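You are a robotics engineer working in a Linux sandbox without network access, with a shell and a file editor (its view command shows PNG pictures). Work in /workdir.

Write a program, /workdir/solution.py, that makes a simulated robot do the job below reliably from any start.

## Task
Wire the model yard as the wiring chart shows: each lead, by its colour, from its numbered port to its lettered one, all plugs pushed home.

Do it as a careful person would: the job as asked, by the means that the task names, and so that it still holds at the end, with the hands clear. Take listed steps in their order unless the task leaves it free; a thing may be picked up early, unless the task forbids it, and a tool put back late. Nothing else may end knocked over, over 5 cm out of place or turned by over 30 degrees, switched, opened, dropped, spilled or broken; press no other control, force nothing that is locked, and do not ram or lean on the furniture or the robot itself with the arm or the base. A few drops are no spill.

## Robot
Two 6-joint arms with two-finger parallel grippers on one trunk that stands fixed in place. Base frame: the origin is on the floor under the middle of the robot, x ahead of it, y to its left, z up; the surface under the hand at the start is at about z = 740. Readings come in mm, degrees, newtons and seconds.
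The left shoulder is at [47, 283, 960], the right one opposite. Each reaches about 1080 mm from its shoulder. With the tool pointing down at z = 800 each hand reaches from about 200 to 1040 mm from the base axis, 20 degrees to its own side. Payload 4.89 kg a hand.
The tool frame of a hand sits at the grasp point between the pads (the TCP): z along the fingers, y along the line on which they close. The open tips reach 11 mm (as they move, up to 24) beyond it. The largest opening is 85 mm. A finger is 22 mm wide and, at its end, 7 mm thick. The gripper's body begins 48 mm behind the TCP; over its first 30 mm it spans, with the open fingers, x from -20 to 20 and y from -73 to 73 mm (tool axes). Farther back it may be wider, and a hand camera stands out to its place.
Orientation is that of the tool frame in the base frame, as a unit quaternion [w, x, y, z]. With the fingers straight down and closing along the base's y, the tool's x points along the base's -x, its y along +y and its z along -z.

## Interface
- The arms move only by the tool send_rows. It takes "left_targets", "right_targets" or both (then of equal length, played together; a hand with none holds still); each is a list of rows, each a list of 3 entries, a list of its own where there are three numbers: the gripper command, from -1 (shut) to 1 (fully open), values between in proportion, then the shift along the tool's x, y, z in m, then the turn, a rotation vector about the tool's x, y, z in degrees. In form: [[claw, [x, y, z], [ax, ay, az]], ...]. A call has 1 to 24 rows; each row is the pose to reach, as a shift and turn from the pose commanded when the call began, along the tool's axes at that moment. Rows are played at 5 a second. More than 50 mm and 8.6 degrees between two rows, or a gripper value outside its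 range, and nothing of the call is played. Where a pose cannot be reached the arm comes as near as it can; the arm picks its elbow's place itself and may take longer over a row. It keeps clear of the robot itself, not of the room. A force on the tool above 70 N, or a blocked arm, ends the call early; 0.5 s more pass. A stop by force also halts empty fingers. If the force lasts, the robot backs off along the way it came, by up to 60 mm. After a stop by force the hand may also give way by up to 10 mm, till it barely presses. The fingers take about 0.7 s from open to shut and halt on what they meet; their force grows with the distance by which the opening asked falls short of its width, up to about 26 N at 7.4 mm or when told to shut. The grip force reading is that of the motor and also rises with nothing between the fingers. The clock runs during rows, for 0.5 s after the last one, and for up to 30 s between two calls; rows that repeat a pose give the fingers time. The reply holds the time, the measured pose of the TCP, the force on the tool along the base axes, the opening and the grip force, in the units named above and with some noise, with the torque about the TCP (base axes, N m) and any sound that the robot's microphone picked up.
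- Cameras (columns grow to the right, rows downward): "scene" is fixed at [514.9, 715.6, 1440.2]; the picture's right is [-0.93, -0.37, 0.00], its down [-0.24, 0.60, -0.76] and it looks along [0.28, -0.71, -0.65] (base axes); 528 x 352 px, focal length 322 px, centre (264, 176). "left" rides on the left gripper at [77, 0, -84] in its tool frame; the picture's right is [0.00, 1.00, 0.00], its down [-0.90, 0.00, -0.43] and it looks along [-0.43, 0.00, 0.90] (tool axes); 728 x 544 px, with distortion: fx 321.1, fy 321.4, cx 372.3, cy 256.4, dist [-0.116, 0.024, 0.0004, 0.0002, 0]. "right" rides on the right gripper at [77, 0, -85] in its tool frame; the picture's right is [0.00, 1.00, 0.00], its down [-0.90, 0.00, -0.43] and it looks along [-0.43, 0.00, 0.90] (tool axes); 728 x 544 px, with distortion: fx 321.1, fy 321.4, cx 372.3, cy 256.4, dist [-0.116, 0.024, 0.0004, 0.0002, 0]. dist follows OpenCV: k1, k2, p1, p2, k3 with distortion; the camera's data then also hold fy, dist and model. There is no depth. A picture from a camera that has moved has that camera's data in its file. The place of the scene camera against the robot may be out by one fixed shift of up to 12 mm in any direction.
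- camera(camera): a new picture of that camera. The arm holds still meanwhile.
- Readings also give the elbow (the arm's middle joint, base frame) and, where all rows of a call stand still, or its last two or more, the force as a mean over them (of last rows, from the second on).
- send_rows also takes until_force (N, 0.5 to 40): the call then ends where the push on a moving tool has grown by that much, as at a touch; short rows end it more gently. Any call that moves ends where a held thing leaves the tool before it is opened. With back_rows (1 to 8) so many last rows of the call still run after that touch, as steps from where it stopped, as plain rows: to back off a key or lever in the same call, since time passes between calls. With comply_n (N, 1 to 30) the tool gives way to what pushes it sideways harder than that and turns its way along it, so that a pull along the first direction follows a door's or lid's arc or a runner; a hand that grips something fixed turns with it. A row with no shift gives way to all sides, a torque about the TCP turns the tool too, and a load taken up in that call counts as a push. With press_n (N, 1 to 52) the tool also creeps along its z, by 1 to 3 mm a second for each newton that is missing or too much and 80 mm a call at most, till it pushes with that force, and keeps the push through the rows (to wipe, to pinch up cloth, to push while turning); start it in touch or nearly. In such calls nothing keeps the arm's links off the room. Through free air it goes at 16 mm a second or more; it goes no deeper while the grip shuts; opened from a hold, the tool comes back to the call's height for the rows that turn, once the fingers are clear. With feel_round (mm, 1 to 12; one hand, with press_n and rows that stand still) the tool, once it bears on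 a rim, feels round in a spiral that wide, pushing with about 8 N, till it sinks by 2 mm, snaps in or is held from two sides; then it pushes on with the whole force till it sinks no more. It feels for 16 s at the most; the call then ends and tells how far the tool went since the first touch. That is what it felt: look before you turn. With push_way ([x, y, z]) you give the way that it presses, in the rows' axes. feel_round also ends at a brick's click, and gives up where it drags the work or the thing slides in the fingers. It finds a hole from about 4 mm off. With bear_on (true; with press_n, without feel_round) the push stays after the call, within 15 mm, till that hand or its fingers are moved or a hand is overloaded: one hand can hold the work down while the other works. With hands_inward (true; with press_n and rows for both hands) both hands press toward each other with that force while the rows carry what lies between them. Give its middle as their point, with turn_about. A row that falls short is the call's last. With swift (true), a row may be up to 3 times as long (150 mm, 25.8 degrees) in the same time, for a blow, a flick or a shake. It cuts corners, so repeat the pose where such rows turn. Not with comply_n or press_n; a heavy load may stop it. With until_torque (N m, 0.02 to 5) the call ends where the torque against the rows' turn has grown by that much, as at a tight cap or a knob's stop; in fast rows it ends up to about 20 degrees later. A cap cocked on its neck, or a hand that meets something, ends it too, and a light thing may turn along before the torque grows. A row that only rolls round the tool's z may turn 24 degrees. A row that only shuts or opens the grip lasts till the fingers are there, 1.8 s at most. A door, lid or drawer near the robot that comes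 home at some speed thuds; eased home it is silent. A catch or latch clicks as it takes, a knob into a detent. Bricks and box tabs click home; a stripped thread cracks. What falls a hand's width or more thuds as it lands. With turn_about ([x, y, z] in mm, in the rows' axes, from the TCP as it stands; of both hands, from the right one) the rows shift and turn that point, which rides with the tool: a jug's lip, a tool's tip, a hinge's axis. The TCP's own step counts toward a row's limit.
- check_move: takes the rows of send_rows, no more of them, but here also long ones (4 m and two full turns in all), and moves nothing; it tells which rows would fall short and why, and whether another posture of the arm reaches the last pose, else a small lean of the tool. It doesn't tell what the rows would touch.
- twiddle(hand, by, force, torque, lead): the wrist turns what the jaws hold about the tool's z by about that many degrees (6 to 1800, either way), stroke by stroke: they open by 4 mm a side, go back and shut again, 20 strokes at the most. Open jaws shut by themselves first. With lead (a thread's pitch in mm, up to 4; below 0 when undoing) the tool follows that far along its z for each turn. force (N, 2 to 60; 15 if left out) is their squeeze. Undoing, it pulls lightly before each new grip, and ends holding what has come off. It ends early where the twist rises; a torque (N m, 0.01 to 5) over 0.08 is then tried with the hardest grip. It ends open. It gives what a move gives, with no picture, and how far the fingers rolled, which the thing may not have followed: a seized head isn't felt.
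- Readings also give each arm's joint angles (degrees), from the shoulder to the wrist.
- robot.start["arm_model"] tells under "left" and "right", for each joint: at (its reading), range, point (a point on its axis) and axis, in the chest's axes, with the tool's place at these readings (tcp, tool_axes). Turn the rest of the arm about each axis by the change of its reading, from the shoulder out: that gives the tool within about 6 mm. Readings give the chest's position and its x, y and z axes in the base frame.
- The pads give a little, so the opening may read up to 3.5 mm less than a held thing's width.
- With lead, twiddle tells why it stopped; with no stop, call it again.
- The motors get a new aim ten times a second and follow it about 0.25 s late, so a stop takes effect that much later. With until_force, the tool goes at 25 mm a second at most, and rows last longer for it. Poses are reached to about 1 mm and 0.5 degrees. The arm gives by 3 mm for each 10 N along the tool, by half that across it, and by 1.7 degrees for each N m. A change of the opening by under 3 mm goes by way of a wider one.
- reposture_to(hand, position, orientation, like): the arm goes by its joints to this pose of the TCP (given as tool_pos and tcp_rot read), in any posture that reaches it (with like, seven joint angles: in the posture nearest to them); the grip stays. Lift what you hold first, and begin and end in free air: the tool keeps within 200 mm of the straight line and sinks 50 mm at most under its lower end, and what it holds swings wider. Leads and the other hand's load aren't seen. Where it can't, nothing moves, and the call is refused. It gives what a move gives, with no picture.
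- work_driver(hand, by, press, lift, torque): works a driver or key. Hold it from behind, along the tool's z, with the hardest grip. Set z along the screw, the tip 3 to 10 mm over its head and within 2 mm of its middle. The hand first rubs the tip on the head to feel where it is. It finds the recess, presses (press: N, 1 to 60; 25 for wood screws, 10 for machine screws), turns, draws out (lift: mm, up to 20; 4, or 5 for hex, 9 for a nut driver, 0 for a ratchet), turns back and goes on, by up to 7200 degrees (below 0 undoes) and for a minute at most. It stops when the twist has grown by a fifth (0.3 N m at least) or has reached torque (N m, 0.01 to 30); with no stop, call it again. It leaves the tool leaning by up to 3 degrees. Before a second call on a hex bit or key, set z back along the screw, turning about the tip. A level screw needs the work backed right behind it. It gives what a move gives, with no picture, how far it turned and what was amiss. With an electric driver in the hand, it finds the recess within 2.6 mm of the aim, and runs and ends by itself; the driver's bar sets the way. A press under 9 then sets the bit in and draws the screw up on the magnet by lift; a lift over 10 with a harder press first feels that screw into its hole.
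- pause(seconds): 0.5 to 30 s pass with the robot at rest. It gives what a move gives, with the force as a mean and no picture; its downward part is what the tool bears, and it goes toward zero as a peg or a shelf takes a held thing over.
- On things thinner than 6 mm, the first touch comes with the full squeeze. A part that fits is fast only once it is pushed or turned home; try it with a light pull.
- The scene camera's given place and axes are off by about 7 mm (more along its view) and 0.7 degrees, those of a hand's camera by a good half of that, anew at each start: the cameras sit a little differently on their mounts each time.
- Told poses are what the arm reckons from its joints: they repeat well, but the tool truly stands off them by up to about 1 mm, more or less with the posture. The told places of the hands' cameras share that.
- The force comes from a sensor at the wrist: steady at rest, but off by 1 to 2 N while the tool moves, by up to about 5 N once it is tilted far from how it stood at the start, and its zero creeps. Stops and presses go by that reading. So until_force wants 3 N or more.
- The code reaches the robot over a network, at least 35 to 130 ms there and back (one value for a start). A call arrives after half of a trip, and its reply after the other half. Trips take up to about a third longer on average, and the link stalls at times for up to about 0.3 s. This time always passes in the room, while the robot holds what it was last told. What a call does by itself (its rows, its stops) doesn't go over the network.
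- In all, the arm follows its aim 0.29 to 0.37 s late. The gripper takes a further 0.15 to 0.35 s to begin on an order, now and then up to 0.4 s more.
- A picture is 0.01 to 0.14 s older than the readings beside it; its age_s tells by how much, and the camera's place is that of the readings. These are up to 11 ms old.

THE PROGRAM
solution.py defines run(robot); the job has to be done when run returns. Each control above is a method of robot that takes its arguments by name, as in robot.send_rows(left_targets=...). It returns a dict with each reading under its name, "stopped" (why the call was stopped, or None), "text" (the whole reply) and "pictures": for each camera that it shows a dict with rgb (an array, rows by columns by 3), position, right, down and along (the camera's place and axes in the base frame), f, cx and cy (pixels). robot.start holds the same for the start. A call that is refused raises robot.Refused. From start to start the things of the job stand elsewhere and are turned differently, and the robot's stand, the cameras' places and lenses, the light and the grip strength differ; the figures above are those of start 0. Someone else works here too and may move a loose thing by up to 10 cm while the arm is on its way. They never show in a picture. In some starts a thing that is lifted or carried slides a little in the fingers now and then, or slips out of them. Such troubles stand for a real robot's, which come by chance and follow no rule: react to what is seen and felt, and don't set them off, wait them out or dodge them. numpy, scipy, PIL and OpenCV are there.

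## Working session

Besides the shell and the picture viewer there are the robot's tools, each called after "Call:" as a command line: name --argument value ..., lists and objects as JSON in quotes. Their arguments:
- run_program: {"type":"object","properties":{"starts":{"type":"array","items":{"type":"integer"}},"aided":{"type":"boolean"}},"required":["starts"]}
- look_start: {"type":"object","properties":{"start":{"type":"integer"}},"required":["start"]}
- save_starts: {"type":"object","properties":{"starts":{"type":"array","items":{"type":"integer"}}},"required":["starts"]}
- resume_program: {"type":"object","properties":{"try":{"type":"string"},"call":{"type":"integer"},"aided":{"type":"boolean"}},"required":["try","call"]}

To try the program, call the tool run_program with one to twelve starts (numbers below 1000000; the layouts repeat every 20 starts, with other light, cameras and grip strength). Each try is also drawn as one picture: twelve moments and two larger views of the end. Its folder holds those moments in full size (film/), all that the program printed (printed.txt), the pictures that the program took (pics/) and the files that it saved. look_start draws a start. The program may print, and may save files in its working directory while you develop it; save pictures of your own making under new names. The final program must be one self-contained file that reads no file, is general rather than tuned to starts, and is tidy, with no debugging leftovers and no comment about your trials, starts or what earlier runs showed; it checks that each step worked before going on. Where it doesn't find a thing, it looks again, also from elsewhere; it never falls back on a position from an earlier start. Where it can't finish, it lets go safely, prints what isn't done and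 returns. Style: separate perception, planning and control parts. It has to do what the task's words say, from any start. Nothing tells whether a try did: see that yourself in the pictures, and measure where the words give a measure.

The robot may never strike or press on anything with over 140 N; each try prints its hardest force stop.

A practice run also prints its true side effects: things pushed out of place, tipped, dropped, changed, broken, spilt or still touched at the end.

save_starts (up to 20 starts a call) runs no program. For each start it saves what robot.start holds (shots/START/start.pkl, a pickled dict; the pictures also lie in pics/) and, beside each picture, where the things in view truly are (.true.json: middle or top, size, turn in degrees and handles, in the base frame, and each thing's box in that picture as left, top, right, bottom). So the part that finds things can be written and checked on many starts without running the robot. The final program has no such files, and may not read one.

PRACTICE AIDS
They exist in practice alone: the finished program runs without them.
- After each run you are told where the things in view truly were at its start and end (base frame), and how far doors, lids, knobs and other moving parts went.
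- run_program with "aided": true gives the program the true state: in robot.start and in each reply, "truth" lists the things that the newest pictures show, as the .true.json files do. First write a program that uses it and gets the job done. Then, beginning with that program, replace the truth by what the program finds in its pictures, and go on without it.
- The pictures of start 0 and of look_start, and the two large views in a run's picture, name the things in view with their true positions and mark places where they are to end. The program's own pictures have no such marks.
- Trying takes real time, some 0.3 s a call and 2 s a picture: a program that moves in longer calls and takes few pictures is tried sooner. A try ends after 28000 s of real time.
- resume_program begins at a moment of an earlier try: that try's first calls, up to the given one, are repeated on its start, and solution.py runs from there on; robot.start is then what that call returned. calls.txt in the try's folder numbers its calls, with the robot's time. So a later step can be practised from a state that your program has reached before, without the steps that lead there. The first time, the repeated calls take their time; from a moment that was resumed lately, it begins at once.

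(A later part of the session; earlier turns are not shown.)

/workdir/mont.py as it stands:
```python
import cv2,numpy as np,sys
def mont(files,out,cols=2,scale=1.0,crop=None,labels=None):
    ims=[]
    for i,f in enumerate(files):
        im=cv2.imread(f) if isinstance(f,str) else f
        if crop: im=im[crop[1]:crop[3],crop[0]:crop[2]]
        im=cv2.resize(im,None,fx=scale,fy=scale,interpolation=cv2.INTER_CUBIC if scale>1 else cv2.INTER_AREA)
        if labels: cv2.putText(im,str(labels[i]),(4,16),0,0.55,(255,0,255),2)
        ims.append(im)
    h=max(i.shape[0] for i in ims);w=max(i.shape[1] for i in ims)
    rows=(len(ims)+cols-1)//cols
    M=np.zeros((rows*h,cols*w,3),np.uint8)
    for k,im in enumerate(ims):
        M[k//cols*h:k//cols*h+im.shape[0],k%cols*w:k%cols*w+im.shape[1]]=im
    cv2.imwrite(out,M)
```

Call:
run_program --starts '[41,42,57,59]'

```text
start 41: the program ran to its end; ended at 1018 s after 582 calls; force stops 0; side effects: orange yard lead is still touched; picture: runs/006_start41/film.png
truly, at the start (base frame, mm): red lead middle [513.0, -148.0, 743.0]; red plug middle [620.0, -78.0, 747.0], turned -69.0 degrees; red plug middle [639.0, -128.0, 747.0], turned -72.0 degrees; blue lead middle [470.0, 246.0, 743.0]; blue plug middle [596.0, 270.0, 747.0], turned -91.0 degrees; blue plug middle [595.0, 216.0, 747.0], turned -91.0 degrees; yellow lead middle [543.0, -308.0, 743.0]; yellow plug middle [667.0, -276.0, 747.0], turned -87.0 degrees; yellow plug middle [670.0, -330.0, 747.0], turned -87.0 degrees; green lead middle [477.0, -7.0, 743.0]; green plug middle [590.0, 55.0, 747.0], turned -74.0 degrees; green plug middle [605.0, 3.0, 747.0], turned -74.0 degrees; white lead middle [482.0, -206.0, 744.0]; white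 plug middle [598.0, -177.0, 747.0], turned -90.0 degrees; white plug middle [616.0, -227.0, 747.0], turned -90.0 degrees; purple lead middle [569.0, 245.0, 747.0]
truly, at the end (base frame, mm): red lead middle [625.0, 194.0, 763.0]; red plug middle [726.0, 260.0, 774.0], turned 54.0 degrees; red plug middle [726.0, 108.0, 774.0], turned -90.0 degrees; blue lead middle [615.0, 187.0, 756.0]; blue plug middle [726.0, 300.0, 774.0], turned -90.0 degrees; blue plug middle [726.0, 72.0, 774.0], turned -90.0 degrees; yellow lead middle [605.0, 103.0, 756.0]; yellow plug middle [726.0, 180.0, 774.0], turned -90.0 degrees; yellow plug middle [726.0, 36.0, 774.0], turned -90.0 degrees; green lead middle [613.0, 109.0, 755.0]; green plug middle [726.0, 220.0, 774.0], turned -90.0 degrees; green plug middle [726.0, 0.0, 774.0], turned -90.0 degrees; white lead middle [347.0, -260.0, 743.0]; white plug middle [424.0, -160.0, 747.0], turned -66.0 degrees; white plug middle [492.0, -252.0, 747.0], turned -79.0 degrees; purple plug middle [408.0, -387.0, 747.0], turned -109.0 degrees
the right arm didn't get through: it fell short
the white cord can't be taken where it was
the fingers met something beside the orange plug
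the fingers met something beside the orange plug
the orange cord can't be taken where it was

start 42: the program ran to its end; ended at 444 s after 272 calls; force stops 0; side effects: none; picture: runs/006_start42/film.png
truly, at the start (base frame, mm): red lead middle [670.0, -159.0, 744.0]; red plug middle [798.0, -171.0, 747.0], turned -106.0 degrees; red plug middle [781.0, -222.0, 747.0], turned -108.0 degrees; blue lead middle [655.0, 170.0, 743.0]; blue plug middle [760.0, 243.0, 747.0], turned -67.0 degrees; blue plug middle [781.0, 193.0, 747.0], turned -67.0 degrees; yellow lead middle [761.0, -417.0, 743.0]; yellow plug middle [886.0, -447.0, 747.0], turned -116.0 degrees; yellow plug middle [862.0, -496.0, 747.0], turned -116.0 degrees; green lead middle [666.0, 61.0, 743.0]; green plug middle [792.0, 46.0, 747.0], turned -120.0 degrees; green plug middle [776.0, -7.0, 747.0], turned -110.0 degrees; white lead middle [727.0, -261.0, 743.0]; white plug middle [858.0, -237.0, 747.0], turned -104.0 degrees; white plug middle [845.0, -289.0, 747.0], turned -104.0 degrees; purple lead middle [743.0, 79.0, 743.0]
truly, at the end (base frame, mm): red lead middle [670.0, -159.0, 744.0]; red plug middle [798.0, -171.0, 747.0], turned -106.0 degrees; red plug middle [781.0, -222.0, 747.0], turned -108.0 degrees; blue lead middle [655.0, 170.0, 743.0]; blue plug middle [760.0, 243.0, 747.0], turned -67.0 degrees; blue plug middle [781.0, 193.0, 747.0], turned -67.0 degrees; yellow lead middle [761.0, -417.0, 743.0]; yellow plug middle [886.0, -447.0, 747.0], turned -116.0 degrees; yellow plug middle [862.0, -496.0, 747.0], turned -116.0 degrees; green lead middle [666.0, 61.0, 743.0]; green plug middle [792.0, 46.0, 747.0], turned -120.0 degrees; green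 plug middle [776.0, -7.0, 747.0], turned -110.0 degrees; white lead middle [727.0, -261.0, 743.0]; white plug middle [858.0, -237.0, 747.0], turned -104.0 degrees; white plug middle [845.0, -289.0, 747.0], turned -104.0 degrees; purple lead middle [743.0, 79.0, 743.0]
the white cord can't be taken where it was
the white cord can't be taken where it was
the white cord can't be taken where it was
the white cord can't be taken where it was
the white cord can't be taken where it was
the white cord can't be taken where it was
the white cord can't be taken where it was
the white cord can't be taken where it was
the white cord can't be taken where it was
the white cord can't be taken where it was
the white cord can't be taken where it was
the white cord can't be taken where it was
the white cord can't be taken where it was
the white cord can't be taken where it was
the white cord can't be taken where it was
the white cord can't be taken where it was
the white cord can't be taken where it was
the white cord can't be taken where it was
the white cord can't be taken where it was
the white cord can't be taken where it was
the white cord can't be taken where it was
the white cord can't be taken where it was
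the white cord can't be taken where it was
the white cord can't be taken where it was
the white cord can't be taken where it was
the white cord can't be taken where it was
the white cord can't be taken where it was
the white cord can't be taken where it was
the white cord can't be taken where it was
the white cord can't be taken where it was

start 57: the program ran to its end; ended at 961 s after 590 calls; force stops 3, the hardest at 70 N; side effects: none; picture: runs/006_start57/film.png
truly, at the start (base frame, mm): red lead middle [526.0, -115.0, 743.0]; red plug middle [630.0, -57.0, 747.0], turned -87.0 degrees; red plug middle [661.0, -105.0, 747.0], turned -72.0 degrees; blue lead middle [610.0, 268.0, 745.0]; blue plug middle [710.0, 346.0, 747.0], turned -67.0 degrees; blue plug middle [736.0, 298.0, 747.0], turned -59.0 degrees; yellow lead middle [665.0, -395.0, 743.0]; yellow plug middle [774.0, -327.0, 747.0], turned -70.0 degrees; yellow plug middle [793.0, -378.0, 747.0], turned -70.0 degrees; green lead middle [539.0, 41.0, 744.0]; green plug middle [665.0, 63.0, 747.0], turned -92.0 degrees; green plug middle [664.0, 9.0, 747.0], turned -95.0 degrees; white lead middle [537.0, -170.0, 744.0]; white plug middle [664.0, -193.0, 747.0], turned -108.0 degrees; white plug middle [644.0, -242.0, 747.0], turned -115.0 degrees; purple lead middle [603.0, 254.0, 743.0]
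truly, at the end (base frame, mm): red lead middle [700.0, 206.0, 759.0]; red plug middle [776.0, 260.0, 774.0], turned -114.0 degrees; red plug middle [776.0, 108.0, 774.0], turned -90.0 degrees; blue lead middle [665.0, 184.0, 755.0]; blue plug middle [776.0, 300.0, 774.0], turned -90.0 degrees; blue plug middle [776.0, 72.0, 774.0], turned -90.0 degrees; yellow lead middle [655.0, 104.0, 756.0]; yellow plug middle [776.0, 180.0, 774.0], turned -90.0 degrees; yellow plug middle [776.0, 36.0, 774.0], turned -90.0 degrees; green lead middle [663.0, 112.0, 755.0]; green plug middle [776.0, 220.0, 774.0], turned -90.0 degrees; green plug middle [776.0, 0.0, 773.0], turned -90.0 degrees; white lead middle [660.0, -134.0, 753.0]; white plug middle [776.0, -36.0, 774.0], turned -90.0 degrees; white plug middle [776.0, -230.0, 774.0], turned -90.0 degrees; purple lead middle [671.0, -115.0, 768.0]
the purple cord can't be taken where it was
the right arm didn't get through: stopped in row 24 (right hand): the force on the tool passed its limit at 70 N (the readings are from after the stop); the commanded pose is now the measured one
the purple cord can't be taken where it was
the right arm didn't get through: stopped in row 3 (right hand): the force on the tool passed its limit at 70 N (the readings are from after the stop); the commanded pose is now the measured one
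the purple cord can't be taken where it was
the right arm didn't get through: stopped in row 3 (right hand): the force on the tool passed its limit at 70 N (the readings are from after the stop); the commanded pose is now the measured one

start 59: the program ran to its end; ended at 473 s after 294 calls; force stops 0; side effects: none; picture: runs/006_start59/film.png
truly, at the start (base frame, mm): red lead middle [507.0, -53.0, 745.0]; red plug middle [636.0, -42.0, 747.0], turned -95.0 degrees; red plug middle [628.0, -95.0, 747.0], turned -97.0 degrees; blue lead middle [459.0, 424.0, 743.0]; blue plug middle [580.0, 383.0, 747.0], turned -121.0 degrees; blue plug middle [553.0, 336.0, 747.0], turned -121.0 degrees; yellow lead middle [554.0, -339.0, 743.0]; yellow plug middle [674.0, -293.0, 747.0], turned -81.0 degrees; yellow plug middle [683.0, -346.0, 747.0], turned -81.0 degrees; green lead middle [534.0, 129.0, 743.0]; green plug middle [653.0, 178.0, 747.0], turned -80.0 degrees; green plug middle [663.0, 125.0, 747.0], turned -80.0 degrees; white lead middle [579.0, -95.0, 743.0]; white plug middle [706.0, -109.0, 747.0], turned -108.0 degrees; white plug middle [689.0, -160.0, 747.0], turned -108.0 degrees; purple lead middle [481.0, 206.0, 743.0]
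truly, at the end (base frame, mm): red lead middle [606.0, 238.0, 756.0]; red plug middle [726.0, 310.0, 774.0], turned -90.0 degrees; red plug middle [726.0, 158.0, 774.0], turned -90.0 degrees; blue lead middle [615.0, 237.0, 755.0]; blue plug middle [726.0, 350.0, 774.0], turned -90.0 degrees; blue plug middle [726.0, 122.0, 774.0], turned -90.0 degrees; yellow lead middle [605.0, 156.0, 757.0]; yellow plug middle [726.0, 230.0, 774.0], turned -90.0 degrees; yellow plug middle [726.0, 86.0, 774.0], turned -90.0 degrees; green lead middle [613.0, 159.0, 754.0]; green plug middle [726.0, 270.0, 773.0], turned -90.0 degrees; green plug middle [726.0, 50.0, 774.0], turned -90.0 degrees; white lead middle [578.0, -98.0, 743.0]; white plug middle [706.0, -109.0, 747.0], turned -108.0 degrees; white plug middle [689.0, -160.0, 747.0], turned -108.0 degrees; purple lead middle [349.0, 10.0, 743.0]
the left arm didn't get through: it fell short
the white cord can't be taken where it was
the white cord can't be taken where it was
```

```bash
cd /workdir && cut -c1-230 runs/006_start41/log.txt | grep -v "None \[\]" ; python -c "
from mont import mont
import glob
f=sorted(glob.glob('runs/006_start41/map*.jpg'))
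mont(f[:15],'v/a.png',3,0.43)
mont(f[15:30],'v/b.png',3,0.43)
"
```

```text
{'red': ('1', 'B'), 'orange': ('7', 'G'), 'yellow': ('3', 'D'), 'green': ('4', 'C'), 'blue': ('2', 'A'), 'purple': ('6', 'E'), 'white': ('5', 'F')} [(array([ 0.3,  1.8, -3.7, -0.2, -0.2,  0.4]), array([7.408e+02, 2.000e-01, 7.728e
STEP 1 LayOut left blue (358,244) yaw 278 hang 257 -> (472,140) yaw 279
   41 left 69.8 [381.0, 245.6, 764.1] F [0.2, 0.0, 1.0] w 17.9 stopped in row 7 (left hand): the force on the tool changed by as much as was asked; the commanded pose now lies on the row's line, as far along as the tool got []
STEP 2 LayOut right purple (256,266) yaw 65 hang 264 -> (472,-400) yaw 82
   60 right 106.9 [483.1, 266.6, 764.6] F [-0.8, 0.5, 0.7] w 17.6 stopped in row 7 (right hand): the force on the tool changed by as much as was asked; the commanded pose now lies on the row's line, as far along as the tool got []
SETBACK the right arm didn't get through: it fell short
STEP 3 PlugIn right red (100,-127) yaw 20 -> 1
   86 right 155.0 [720.8, 108.0, 795.9] F [-16.2, -5.0, 2.0] w 14.0 None ['heard: snap']
STEP 4 PlugIn left red (108,-64) yaw -36 -> B
   109 left 192.7 [721.2, 260.2, 795.2] F [-18.6, 0.5, 5.5] w 14.0 None ['heard: snap']
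STEP 5 LayOut right orange (245,54) yaw 63 hang 266 -> (472,-120) yaw 71
   124 right 217.3 [495.4, 55.8, 764.7] F [-0.3, 0.4, 0.3] w 17.9 stopped in row 7 (right hand): the force on the tool changed by as much as was asked; the commanded pose now lies on the row's line, as far along as the tool got []
STEP 6 PlugIn left green (135,4) yaw 10 -> 4
   149 left 260.1 [720.8, -0.0, 795.7] F [-17.7, 2.3, 5.1] w 14.0 None ['heard: snap']
STEP 7 PlugIn left green (149,53) yaw 14 -> C
   171 left 293.5 [721.9, 220.3, 795.2] F [-17.0, 2.4, 6.0] w 14.0 None ['heard: snap']
STEP 8 PlugIn left blue (272,112) yaw 14 -> 2
   189 left 321.6 [721.3, 72.1, 794.5] F [-18.4, 1.0, 1.9] w 14.0 None ['heard: snap']
STEP 9 PlugIn left blue (273,219) yaw 86 -> A
   207 left 351.8 [722.3, 300.1, 795.2] F [-16.4, -0.2, 5.9] w 14.0 None ['heard: snap']
STEP 10 LayOut right yellow (291,-312) yaw 97 hang 250 -> (472,40) yaw 94
   222 right 375.8 [450.1, -312.9, 764.3] F [0.0, 0.2, 0.6] w 17.9 stopped in row 7 (right hand): the force on the tool changed by as much as was asked; the commanded pose now lies on the row's line, as far along as the tool got [
STEP 11 PlugIn left yellow (274,18) yaw 22 -> 3
   249 left 422.4 [714.1, 36.0, 796.2] F [-0.1, -0.4, 4.2] w 14.0 stopped in row 8 (left hand): the force on the tool changed by as much as was asked; the commanded pose now lies on the row's line, as far along as the tool got []
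   252 left 427.7 [721.7, 36.2, 796.5] F [-15.6, 0.2, 0.5] w 14.0 None ['heard: snap']
STEP 12 PlugIn left yellow (251,91) yaw 78 -> D
   272 left 459.8 [721.5, 180.0, 795.7] F [-19.0, 1.1, 5.5] w 14.0 None ['heard: snap']
STEP 13 LayOut right white (348,-234) yaw 290 hang 255 -> (472,-220) yaw 282
SETBACK the white cord can't be taken where it was
STEP 14 LayOut right white (349,-230) yaw 102 hang 255 -> (472,-220) yaw 95
   294 right 494.4 [391.8, -221.2, 764.3] F [0.5, 0.2, 0.0] w 17.9 stopped in row 7 (right hand): the force on the tool changed by as much as was asked; the commanded pose now lies on the row's line, as far along as the tool got [
STEP 15 LayOut right orange (483,-162) yaw 323 hang 301 -> (472,-60) yaw 305
   310 right 524.8 [258.1, -162.1, 764.5] F [0.7, 0.3, -0.2] w 17.9 stopped in row 7 (right hand): the force on the tool changed by as much as was asked; the commanded pose now lies on the row's line, as far along as the tool got 
STEP 16 LayOut left orange (486,1) yaw 304 hang 334 -> (472,-100) yaw 326
   329 left 561.5 [249.9, -6.7, 764.1] F [-0.2, 0.1, 1.0] w 17.9 stopped in row 7 (left hand): the force on the tool changed by as much as was asked; the commanded pose now lies on the row's line, as far along as the tool got []
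STEP 17 LayOut right orange (442,88) yaw 45 hang 296 -> (472,-100) yaw 117
   348 right 600.1 [298.1, 90.6, 764.4] F [-0.4, 0.5, 0.5] w 17.6 stopped in row 7 (right hand): the force on the tool changed by as much as was asked; the commanded pose now lies on the row's line, as far along as the tool got []
STEP 18 LayOut right orange (352,-0) yaw 345 hang 325 -> (472,-100) yaw 405
   365 right 635.2 [390.5, -10.0, 764.5] F [0.5, 0.6, -0.2] w 18.5 stopped in row 7 (right hand): the force on the tool changed by as much as was asked; the commanded pose now lies on the row's line, as far along as the tool got [
STEP 19 LayOut right orange (435,-254) yaw 156 hang 352 -> (472,-100) yaw 71
   381 right 669.6 [307.4, -252.9, 764.4] F [-0.4, 0.4, -0.3] w 17.9 stopped in row 7 (right hand): the force on the tool changed by as much as was asked; the commanded pose now lies on the row's line, as far along as the tool got
STEP 20 PlugIn right orange (334,-84) yaw -16 -> 7
   398 right 702.5 [403.1, -83.5, 772.9] F [0.0, 0.6, 1.4] w 26.0 stopped in row 5 (right hand): the force on the tool changed by as much as was asked; the commanded pose now lies on the row's line, as far along as the tool got []
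SETBACK the fingers met something beside the orange plug
STEP 21 PlugIn right orange (334,-84) yaw -16 -> 7
   410 right 720.2 [401.9, -83.3, 772.9] F [-0.1, -0.2, 1.5] w 26.0 stopped in row 5 (right hand): the force on the tool changed by as much as was asked; the commanded pose now lies on the row's line, as far along as the tool got 
SETBACK the fingers met something beside the orange plug
STEP 22 LayOut right orange (458,-86) yaw 73 hang 361 -> (472,-100) yaw 78
   420 right 736.1 [284.2, -86.4, 767.4] F [-0.1, 0.5, 0.7] w 17.9 stopped in row 5 (right hand): the force on the tool changed by as much as was asked; the commanded pose now lies on the row's line, as far along as the tool got [
STEP 23 LayOut right orange (462,-161) yaw 14 hang 379 -> (472,-100) yaw -46
   439 right 772.0 [278.5, -162.8, 764.3] F [-0.5, 0.6, 0.0] w 17.9 stopped in row 8 (right hand): the force on the tool changed by as much as was asked; the commanded pose now lies on the row's line, as far along as the tool got 
STEP 24 LayOut right orange (479,-44) yaw 55 hang 380 -> (472,-100) yaw 90
   459 right 809.3 [263.5, -45.3, 764.3] F [0.1, 0.2, -0.1] w 17.9 stopped in row 7 (right hand): the force on the tool changed by as much as was asked; the commanded pose now lies on the row's line, as far along as the tool got [
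STEP 25 LayOut right orange (470,-100) yaw 98 hang 380 -> (472,-100) yaw 97
   478 right 847.2 [270.5, -99.6, 764.2] F [-0.5, 0.8, 0.4] w 18.5 stopped in row 7 (right hand): the force on the tool changed by as much as was asked; the commanded pose now lies on the row's line, as far along as the tool got [
STEP 26 LayOut right orange (457,-151) yaw 312 hang 375 -> (472,-100) yaw 302
   495 right 881.3 [283.4, -149.3, 764.3] F [-0.1, 0.5, -0.1] w 17.6 stopped in row 7 (right hand): the force on the tool changed by as much as was asked; the commanded pose now lies on the row's line, as far along as the tool got
STEP 27 LayOut right orange (458,-12) yaw 2 hang 380 -> (472,-100) yaw 67
   513 right 917.0 [282.4, -9.4, 764.4] F [-0.6, 0.7, -0.2] w 17.9 stopped in row 7 (right hand): the force on the tool changed by as much as was asked; the commanded pose now lies on the row's line, as far along as the tool got [
STEP 28 LayOut right orange (475,-160) yaw 102 hang 368 -> (472,-100) yaw 76
   530 right 952.0 [266.8, -159.8, 764.3] F [-0.1, 0.8, -0.3] w 17.9 stopped in row 7 (right hand): the force on the tool changed by as much as was asked; the commanded pose now lies on the row's line, as far along as the tool got
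STEP 29 LayOut right orange (463,-127) yaw 330 hang 380 -> (472,-100) yaw 304
   547 right 986.1 [292.5, -138.4, 764.2] F [-0.7, 0.9, -0.2] w 18.5 stopped in row 7 (right hand): the force on the tool changed by as much as was asked; the commanded pose now lies on the row's line, as far along as the tool got
STEP 30 LayOut right orange (101,-103) yaw 57 hang 380 -> (472,-40) yaw -79
SETBACK the orange cord can't be taken where it was
```

View /workdir/v/a.png

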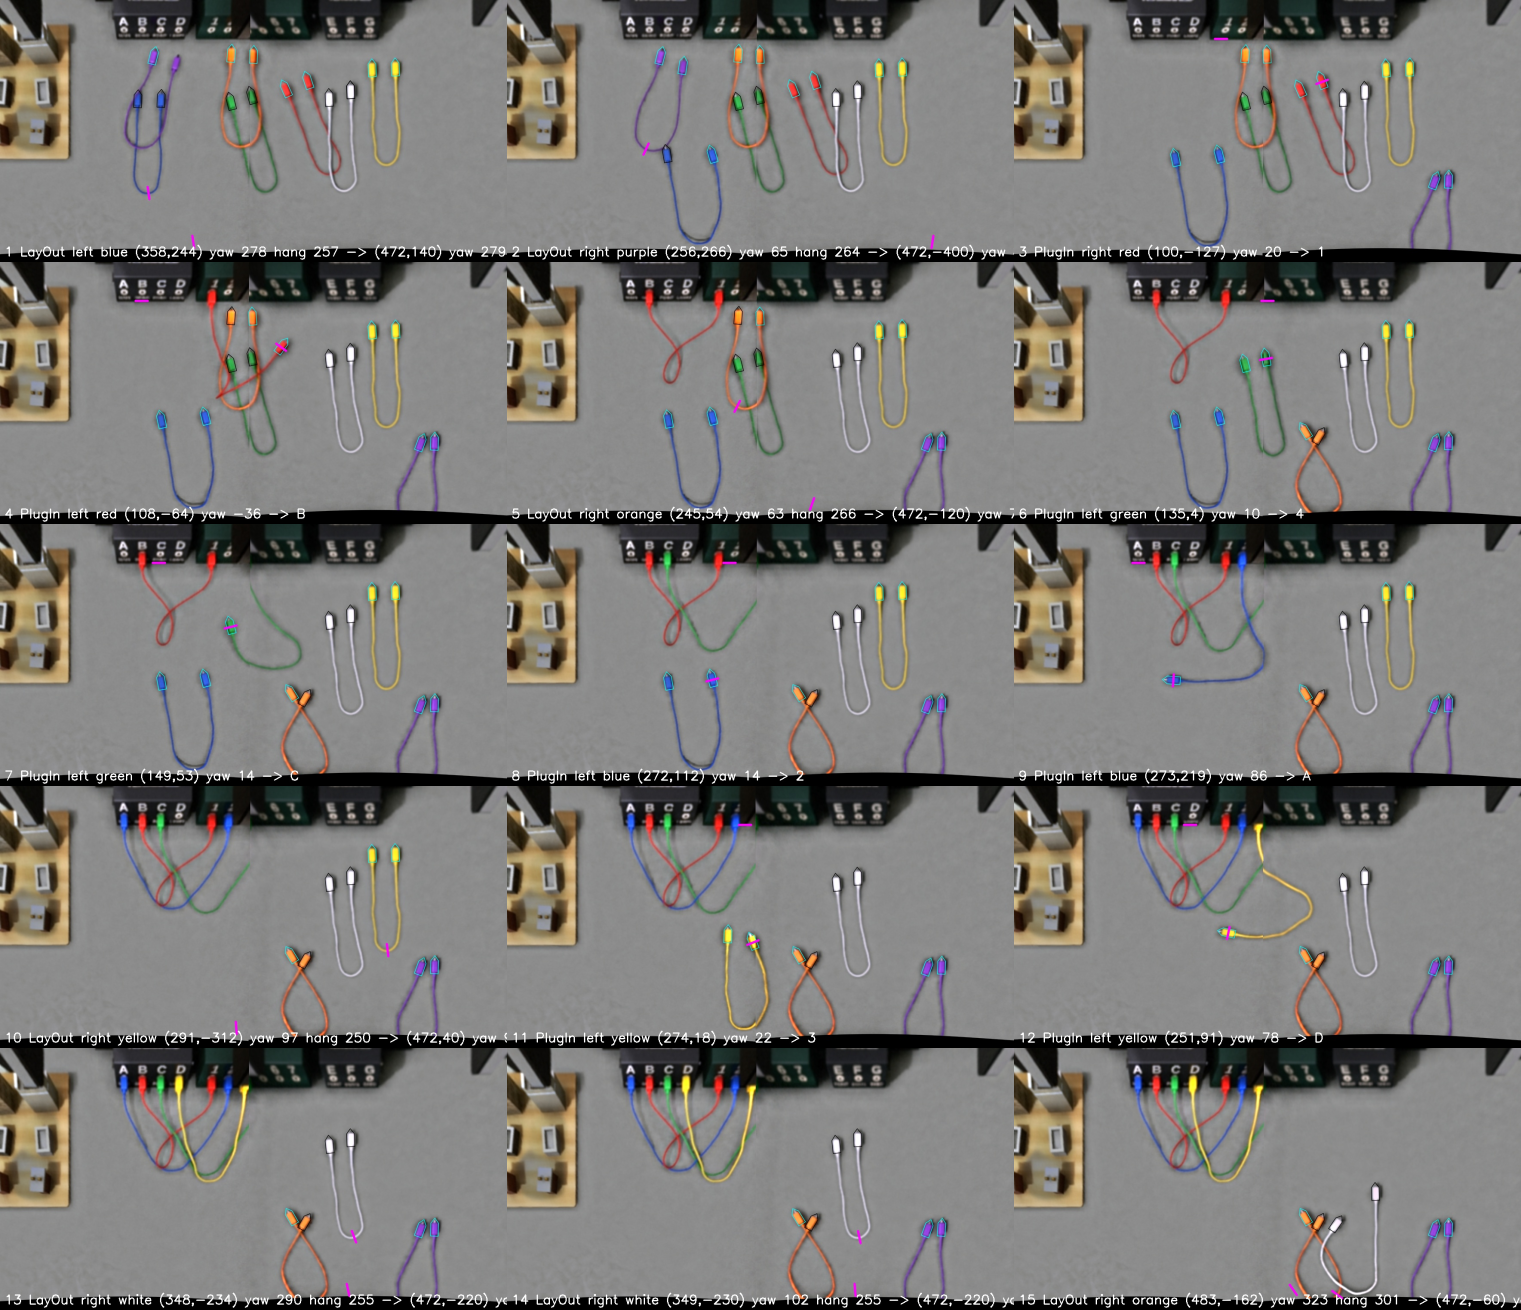

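View /workdir/v/b.png

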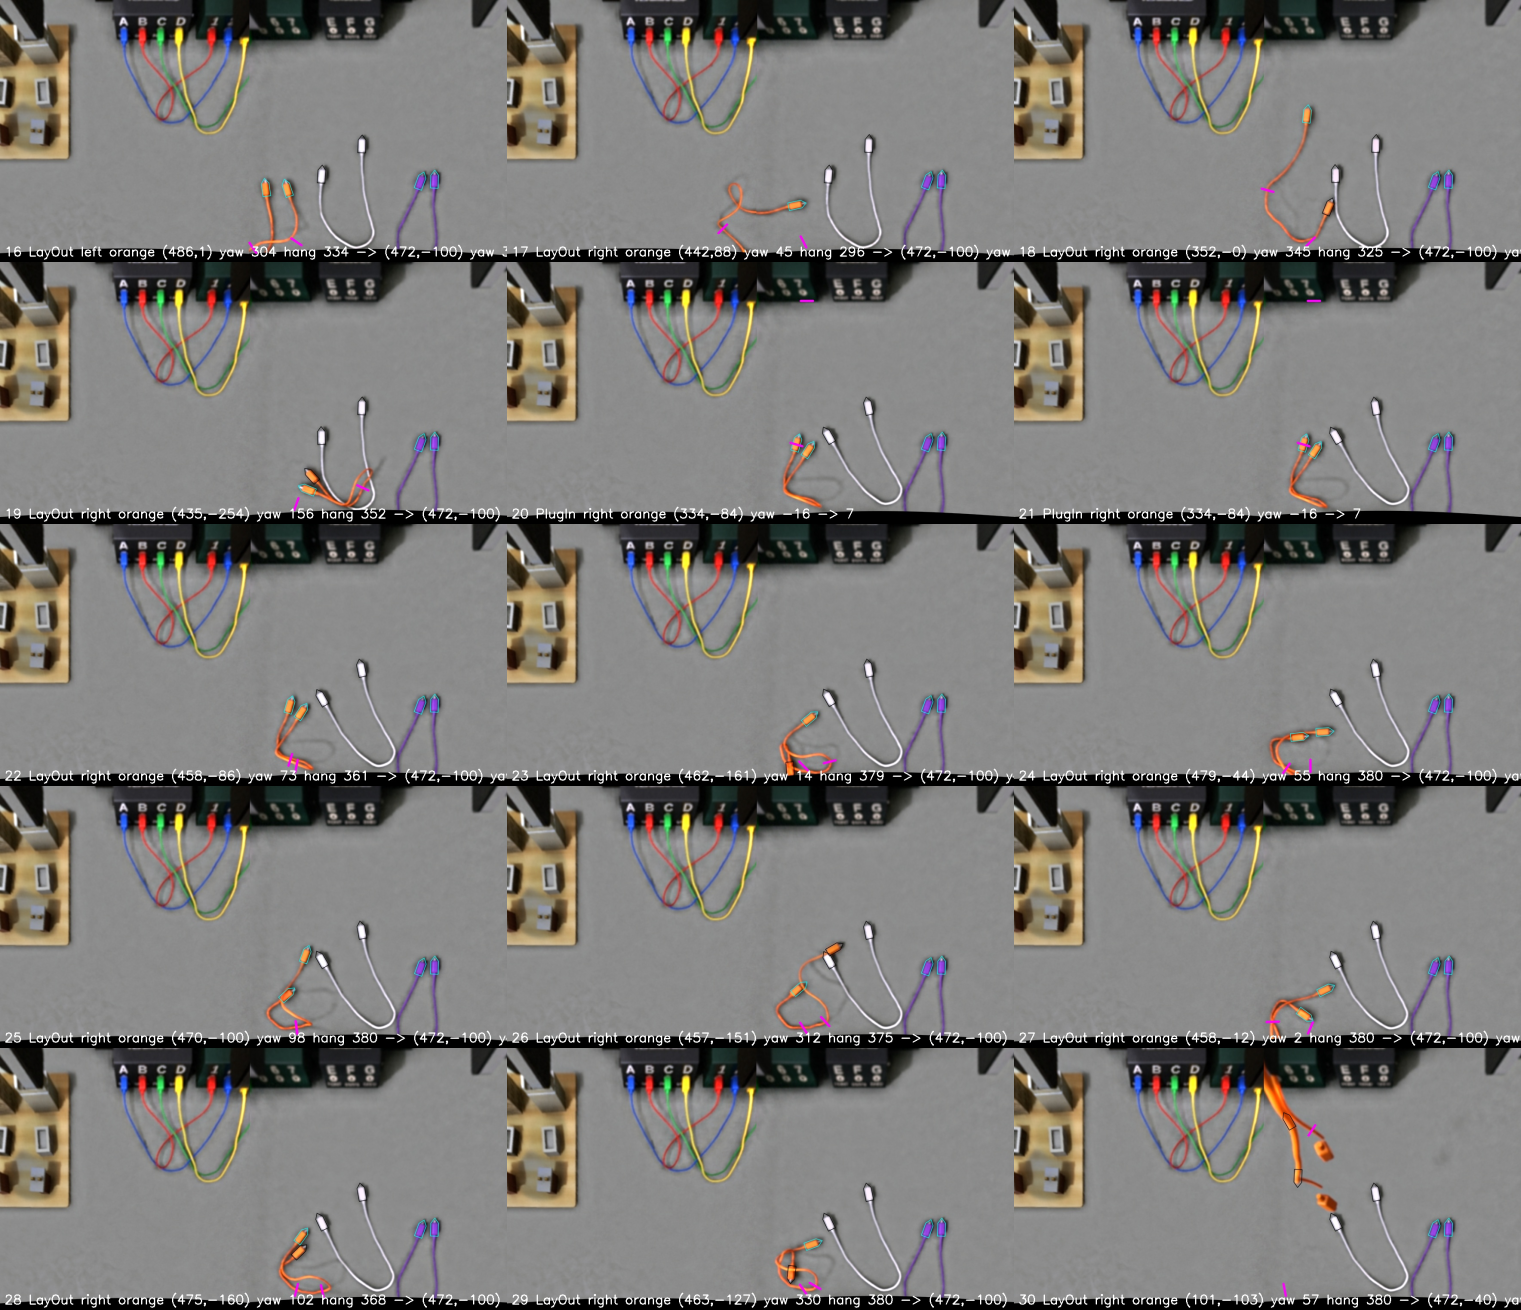

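```bash
cd /workdir && for s in 57 59; do cut -c1-130 runs/006_start$s/log.txt | grep -v "None \[\]" | grep -v "w 1[78]\.. stopped" | grep -v "None \['heard: snap"; done; python -c "
from mont import mont
import glob
f=sorted(glob.glob('runs/006_start57/map*.jpg'))
mont(f[:28],'v/a.png',4,0.32)
f=sorted(glob.glob('runs/006_start59/map*.jpg'))
mont(f[:16],'v/b.png',4,0.32)
"
```

```text
{'red': ('1', 'B'), 'orange': ('7', 'G'), 'yellow': ('3', 'D'), 'green': ('4', 'C'), 'blue': ('2', 'A'), 'purple': ('6', 'E'), 'wh
STEP 1 LayOut left blue (256,222) yaw 318 hang 258 -> (472,160) yaw 290
STEP 2 LayOut right purple (303,233) yaw 85 hang 278 -> (472,-280) yaw 93
STEP 3 PlugIn left red (127,-103) yaw 18 -> 1
STEP 4 LayOut left green (343,69) yaw 270 hang 255 -> (472,260) yaw 279
STEP 5 PlugIn left red (345,19) yaw -140 -> B
STEP 6 PlugIn left blue (267,124) yaw 4 -> 2
STEP 7 PlugIn left blue (258,198) yaw 80 -> A
STEP 8 LayOut right orange (257,59) yaw 73 hang 249 -> (472,-40) yaw 89
STEP 9 PlugIn left green (281,292) yaw -22 -> C
STEP 10 PlugIn left green (250,209) yaw -84 -> 4
STEP 11 PlugIn right white (145,-241) yaw -24 -> F
STEP 12 PlugIn right white (124,-192) yaw -16 -> 5
STEP 13 PlugIn right orange (257,-9) yaw 2 -> 7
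   298 right 481.3 [769.9, -107.9, 795.6] F [-1.6, -1.2, 2.5] w 13.9 stopped in row 9 (right hand): the force on the tool changed 
STEP 14 PlugIn right orange (263,-132) yaw -92 -> G
   320 right 514.7 [764.3, -269.8, 796.2] F [0.7, 0.1, 2.4] w 13.9 stopped in row 8 (right hand): the force on the tool changed by
STEP 15 LayOut right yellow (214,-426) yaw 115 hang 250 -> (472,40) yaw 96
STEP 16 PlugIn left yellow (259,6) yaw 2 -> 3
   363 left 588.5 [769.2, 35.7, 795.0] F [-1.3, 0.6, 0.5] w 13.9 stopped in row 9 (left hand): the force on the tool changed by as
STEP 17 PlugIn left yellow (254,90) yaw 74 -> D
STEP 18 LayOut right purple (485,-300) yaw 83 hang 380 -> (472,-40) yaw 81
STEP 19 LayOut right purple (268,-198) yaw 39 hang 249 -> (472,-40) yaw 1
SETBACK the purple cord can't be taken where it was
STEP 20 LayOut right purple (260,-142) yaw 46 hang 321 -> (472,-40) yaw 15
   433 right 710.1 [332.7, -39.5, 778.4] F [0.4, 0.4, 2.0] w 3.3 stopped in row 24 (right hand): the force on the tool passed its 
SETBACK the right arm didn't get through: stopped in row 24 (right hand): the force on the tool passed its limit at 70 N (the read
STEP 21 LayOut right purple (110,-141) yaw 56 hang 380 -> (472,-40) yaw -22
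SETBACK the purple cord can't be taken where it was
STEP 22 LayOut right purple (207,-86) yaw 63 hang 380 -> (472,-40) yaw 32
   461 right 758.9 [331.9, -41.4, 778.7] F [-0.4, -0.4, 1.1] w 13.9 stopped in row 3 (right hand): the force on the tool passed it
SETBACK the right arm didn't get through: stopped in row 3 (right hand): the force on the tool passed its limit at 70 N (the readi
STEP 23 LayOut right purple (477,67) yaw 21 hang 376 -> (472,-40) yaw 104
SETBACK the purple cord can't be taken where it was
STEP 24 LayOut right purple (475,68) yaw 19 hang 376 -> (472,-40) yaw 103
   489 right 810.4 [331.8, -41.1, 778.4] F [-0.4, 0.0, 1.1] w 0.0 stopped in row 3 (right hand): the force on the tool passed its 
SETBACK the right arm didn't get through: stopped in row 3 (right hand): the force on the tool passed its limit at 70 N (the readi
STEP 25 LayOut left purple (486,90) yaw 335 hang 356 -> (472,-40) yaw 420
STEP 26 LayOut right purple (336,-120) yaw 24 hang 357 -> (472,-40) yaw -84
STEP 27 PlugIn right purple (332,-13) yaw 30 -> 6
STEP 28 PlugIn right purple (362,-87) yaw -126 -> E
STEP 29 None
{'red': ('1', 'B'), 'orange': ('7', 'G'), 'yellow': ('3', 'D'), 'green': ('4', 'C'), 'blue': ('2', 'A'), 'purple': ('6', 'E'), 'wh
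STEP 1 LayOut left red (322,-94) yaw 259 hang 255 -> (472,240) yaw 265
SETBACK the left arm didn't get through: it fell short
STEP 2 LayOut right white (116,-134) yaw 343 hang 380 -> (472,-240) yaw 376
SETBACK the white cord can't be taken where it was
STEP 3 LayOut right orange (304,-69) yaw 115 hang 253 -> (472,-240) yaw 100
STEP 4 LayOut right white (137,-130) yaw 349 hang 362 -> (472,-40) yaw 378
SETBACK the white cord can't be taken where it was
STEP 5 LayOut left purple (348,127) yaw 294 hang 253 -> (472,-40) yaw 277
STEP 6 PlugIn left green (76,73) yaw 8 -> 4
STEP 7 PlugIn left green (86,127) yaw 8 -> C
STEP 8 PlugIn left blue (159,334) yaw -28 -> A
STEP 9 PlugIn left blue (187,286) yaw -26 -> 2
STEP 10 PlugIn left red (268,279) yaw -14 -> B
STEP 11 PlugIn left red (249,193) yaw -78 -> 1
   220 left 361.7 [720.2, 158.4, 795.3] F [-4.2, -0.9, 2.7] w 13.9 stopped in row 9 (left hand): the force on the tool changed by 
STEP 12 LayOut right yellow (277,-405) yaw 107 hang 252 -> (472,60) yaw 99
STEP 13 PlugIn left yellow (257,26) yaw -2 -> 3
STEP 14 PlugIn left yellow (253,104) yaw 56 -> D
STEP 15 None
```

View /workdir/v/a.png

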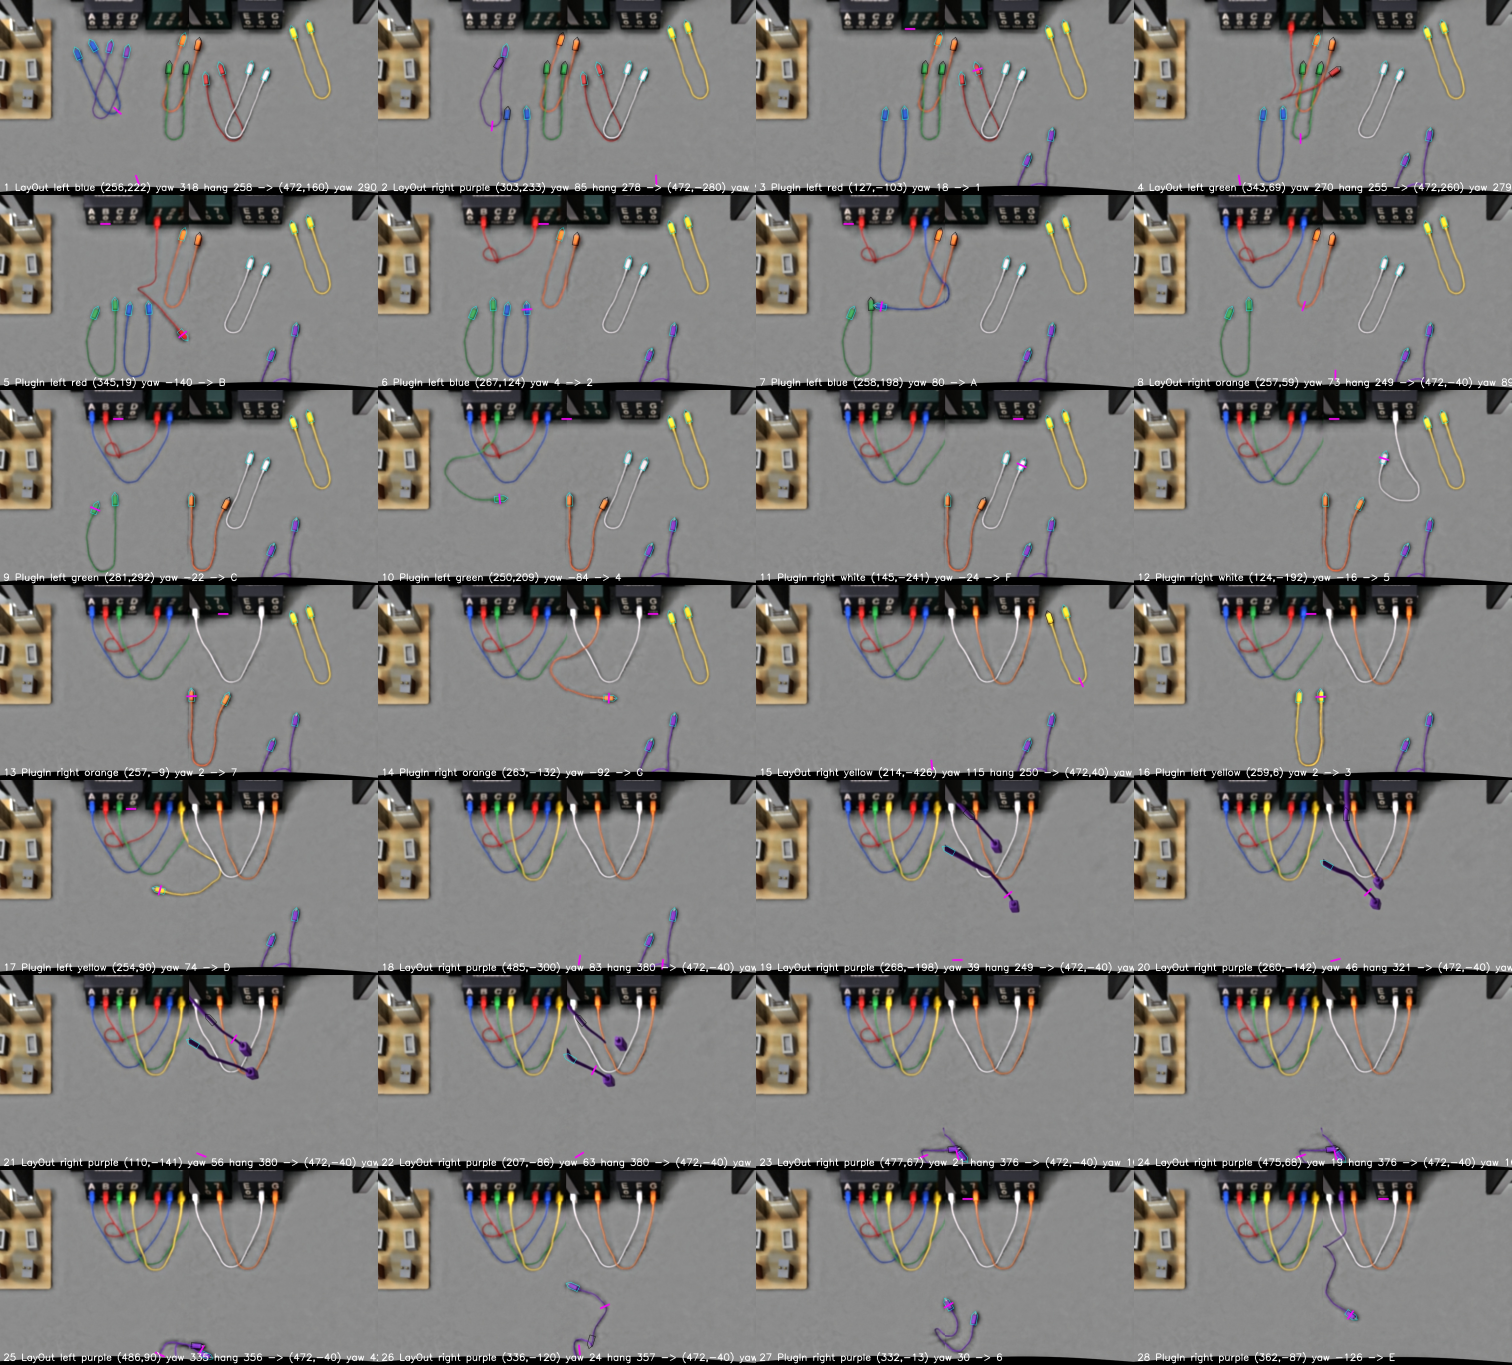

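View /workdir/v/b.png

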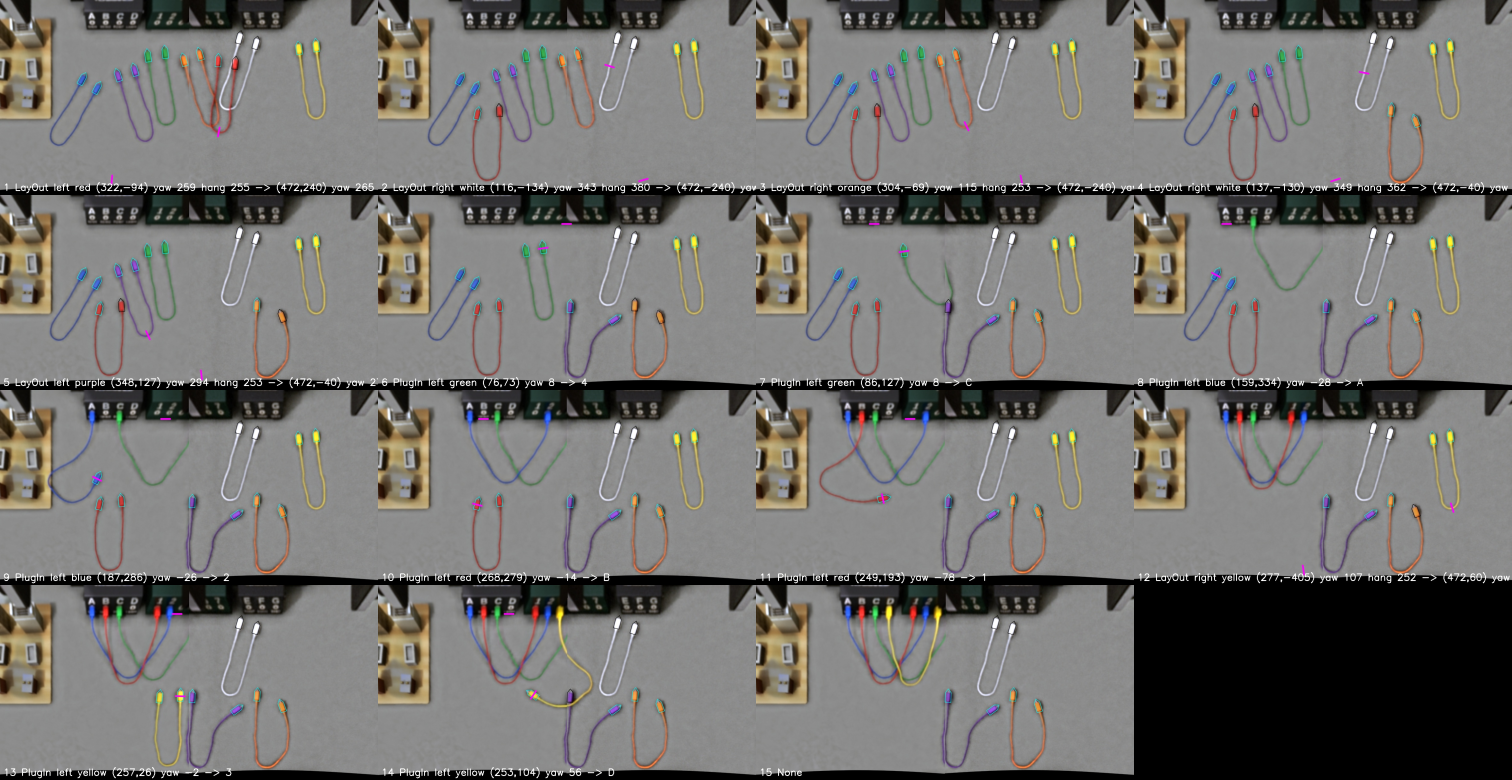

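```bash
cd /workdir && ls runs/006_start57/pics/*scene.png | tr '\n' ' '; sed -n 36,75p runs/006_start57/calls.txt | cut -c1-150; python -c "
from mont import mont
import glob
f=sorted(glob.glob('runs/006_start57/pics/*scene.png'))[1:7]+sorted(glob.glob('runs/006_start41/pics/*scene.png'))[1:4]
mont(f,'v/a.png',3,0.95,labels=[x[-22:] for x in f])
"
```

```text
runs/006_start57/pics/000_scene.png runs/006_start57/pics/061_scene.png runs/006_start57/pics/086_scene.png runs/006_start57/pics/134_scene.png runs/006_start57/pics/228_scene.png runs/006_start57/pics/392_scene.png runs/006_start57/pics/458_scene.png runs/006_start57/pics/487_scene.png runs/006_start57/pics/516_scene.png runs/006_start57/pics/546_scene.png runs/006_start57/pics/568_scene.png runs/006_start57/pics/589_scene.png 36 58.0 s camera
37 58.1 s camera
38 62.9 s send_rows
39 63.0 s camera
40 65.0 s send_rows
41 66.0 s pause
42 67.1 s send_rows
43 69.2 s send_rows
44 70.1 s send_rows
45 71.8 s send_rows
46 74.7 s send_rows
47 74.7 s camera
48 76.8 s send_rows
49 76.9 s camera
50 81.8 s send_rows
51 83.5 s send_rows
52 85.0 s send_rows
53 87.9 s send_rows
54 89.0 s send_rows
55 89.1 s camera
56 89.3 s camera
57 94.0 s send_rows
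58 98.1 s send_rows
59 98.1 s camera
60 100.1 s send_rows
61 101.2 s pause
62 102.3 s send_rows
63 104.5 s send_rows
64 105.4 s send_rows
65 107.3 s send_rows
66 110.4 s send_rows
67 110.4 s camera
68 114.8 s send_rows
69 114.8 s camera
70 119.7 s send_rows
71 121.8 s send_rows
72 124.3 s send_rows
73 125.9 s send_rows
74 129.4 s send_rows
75 129.4 s camera
```

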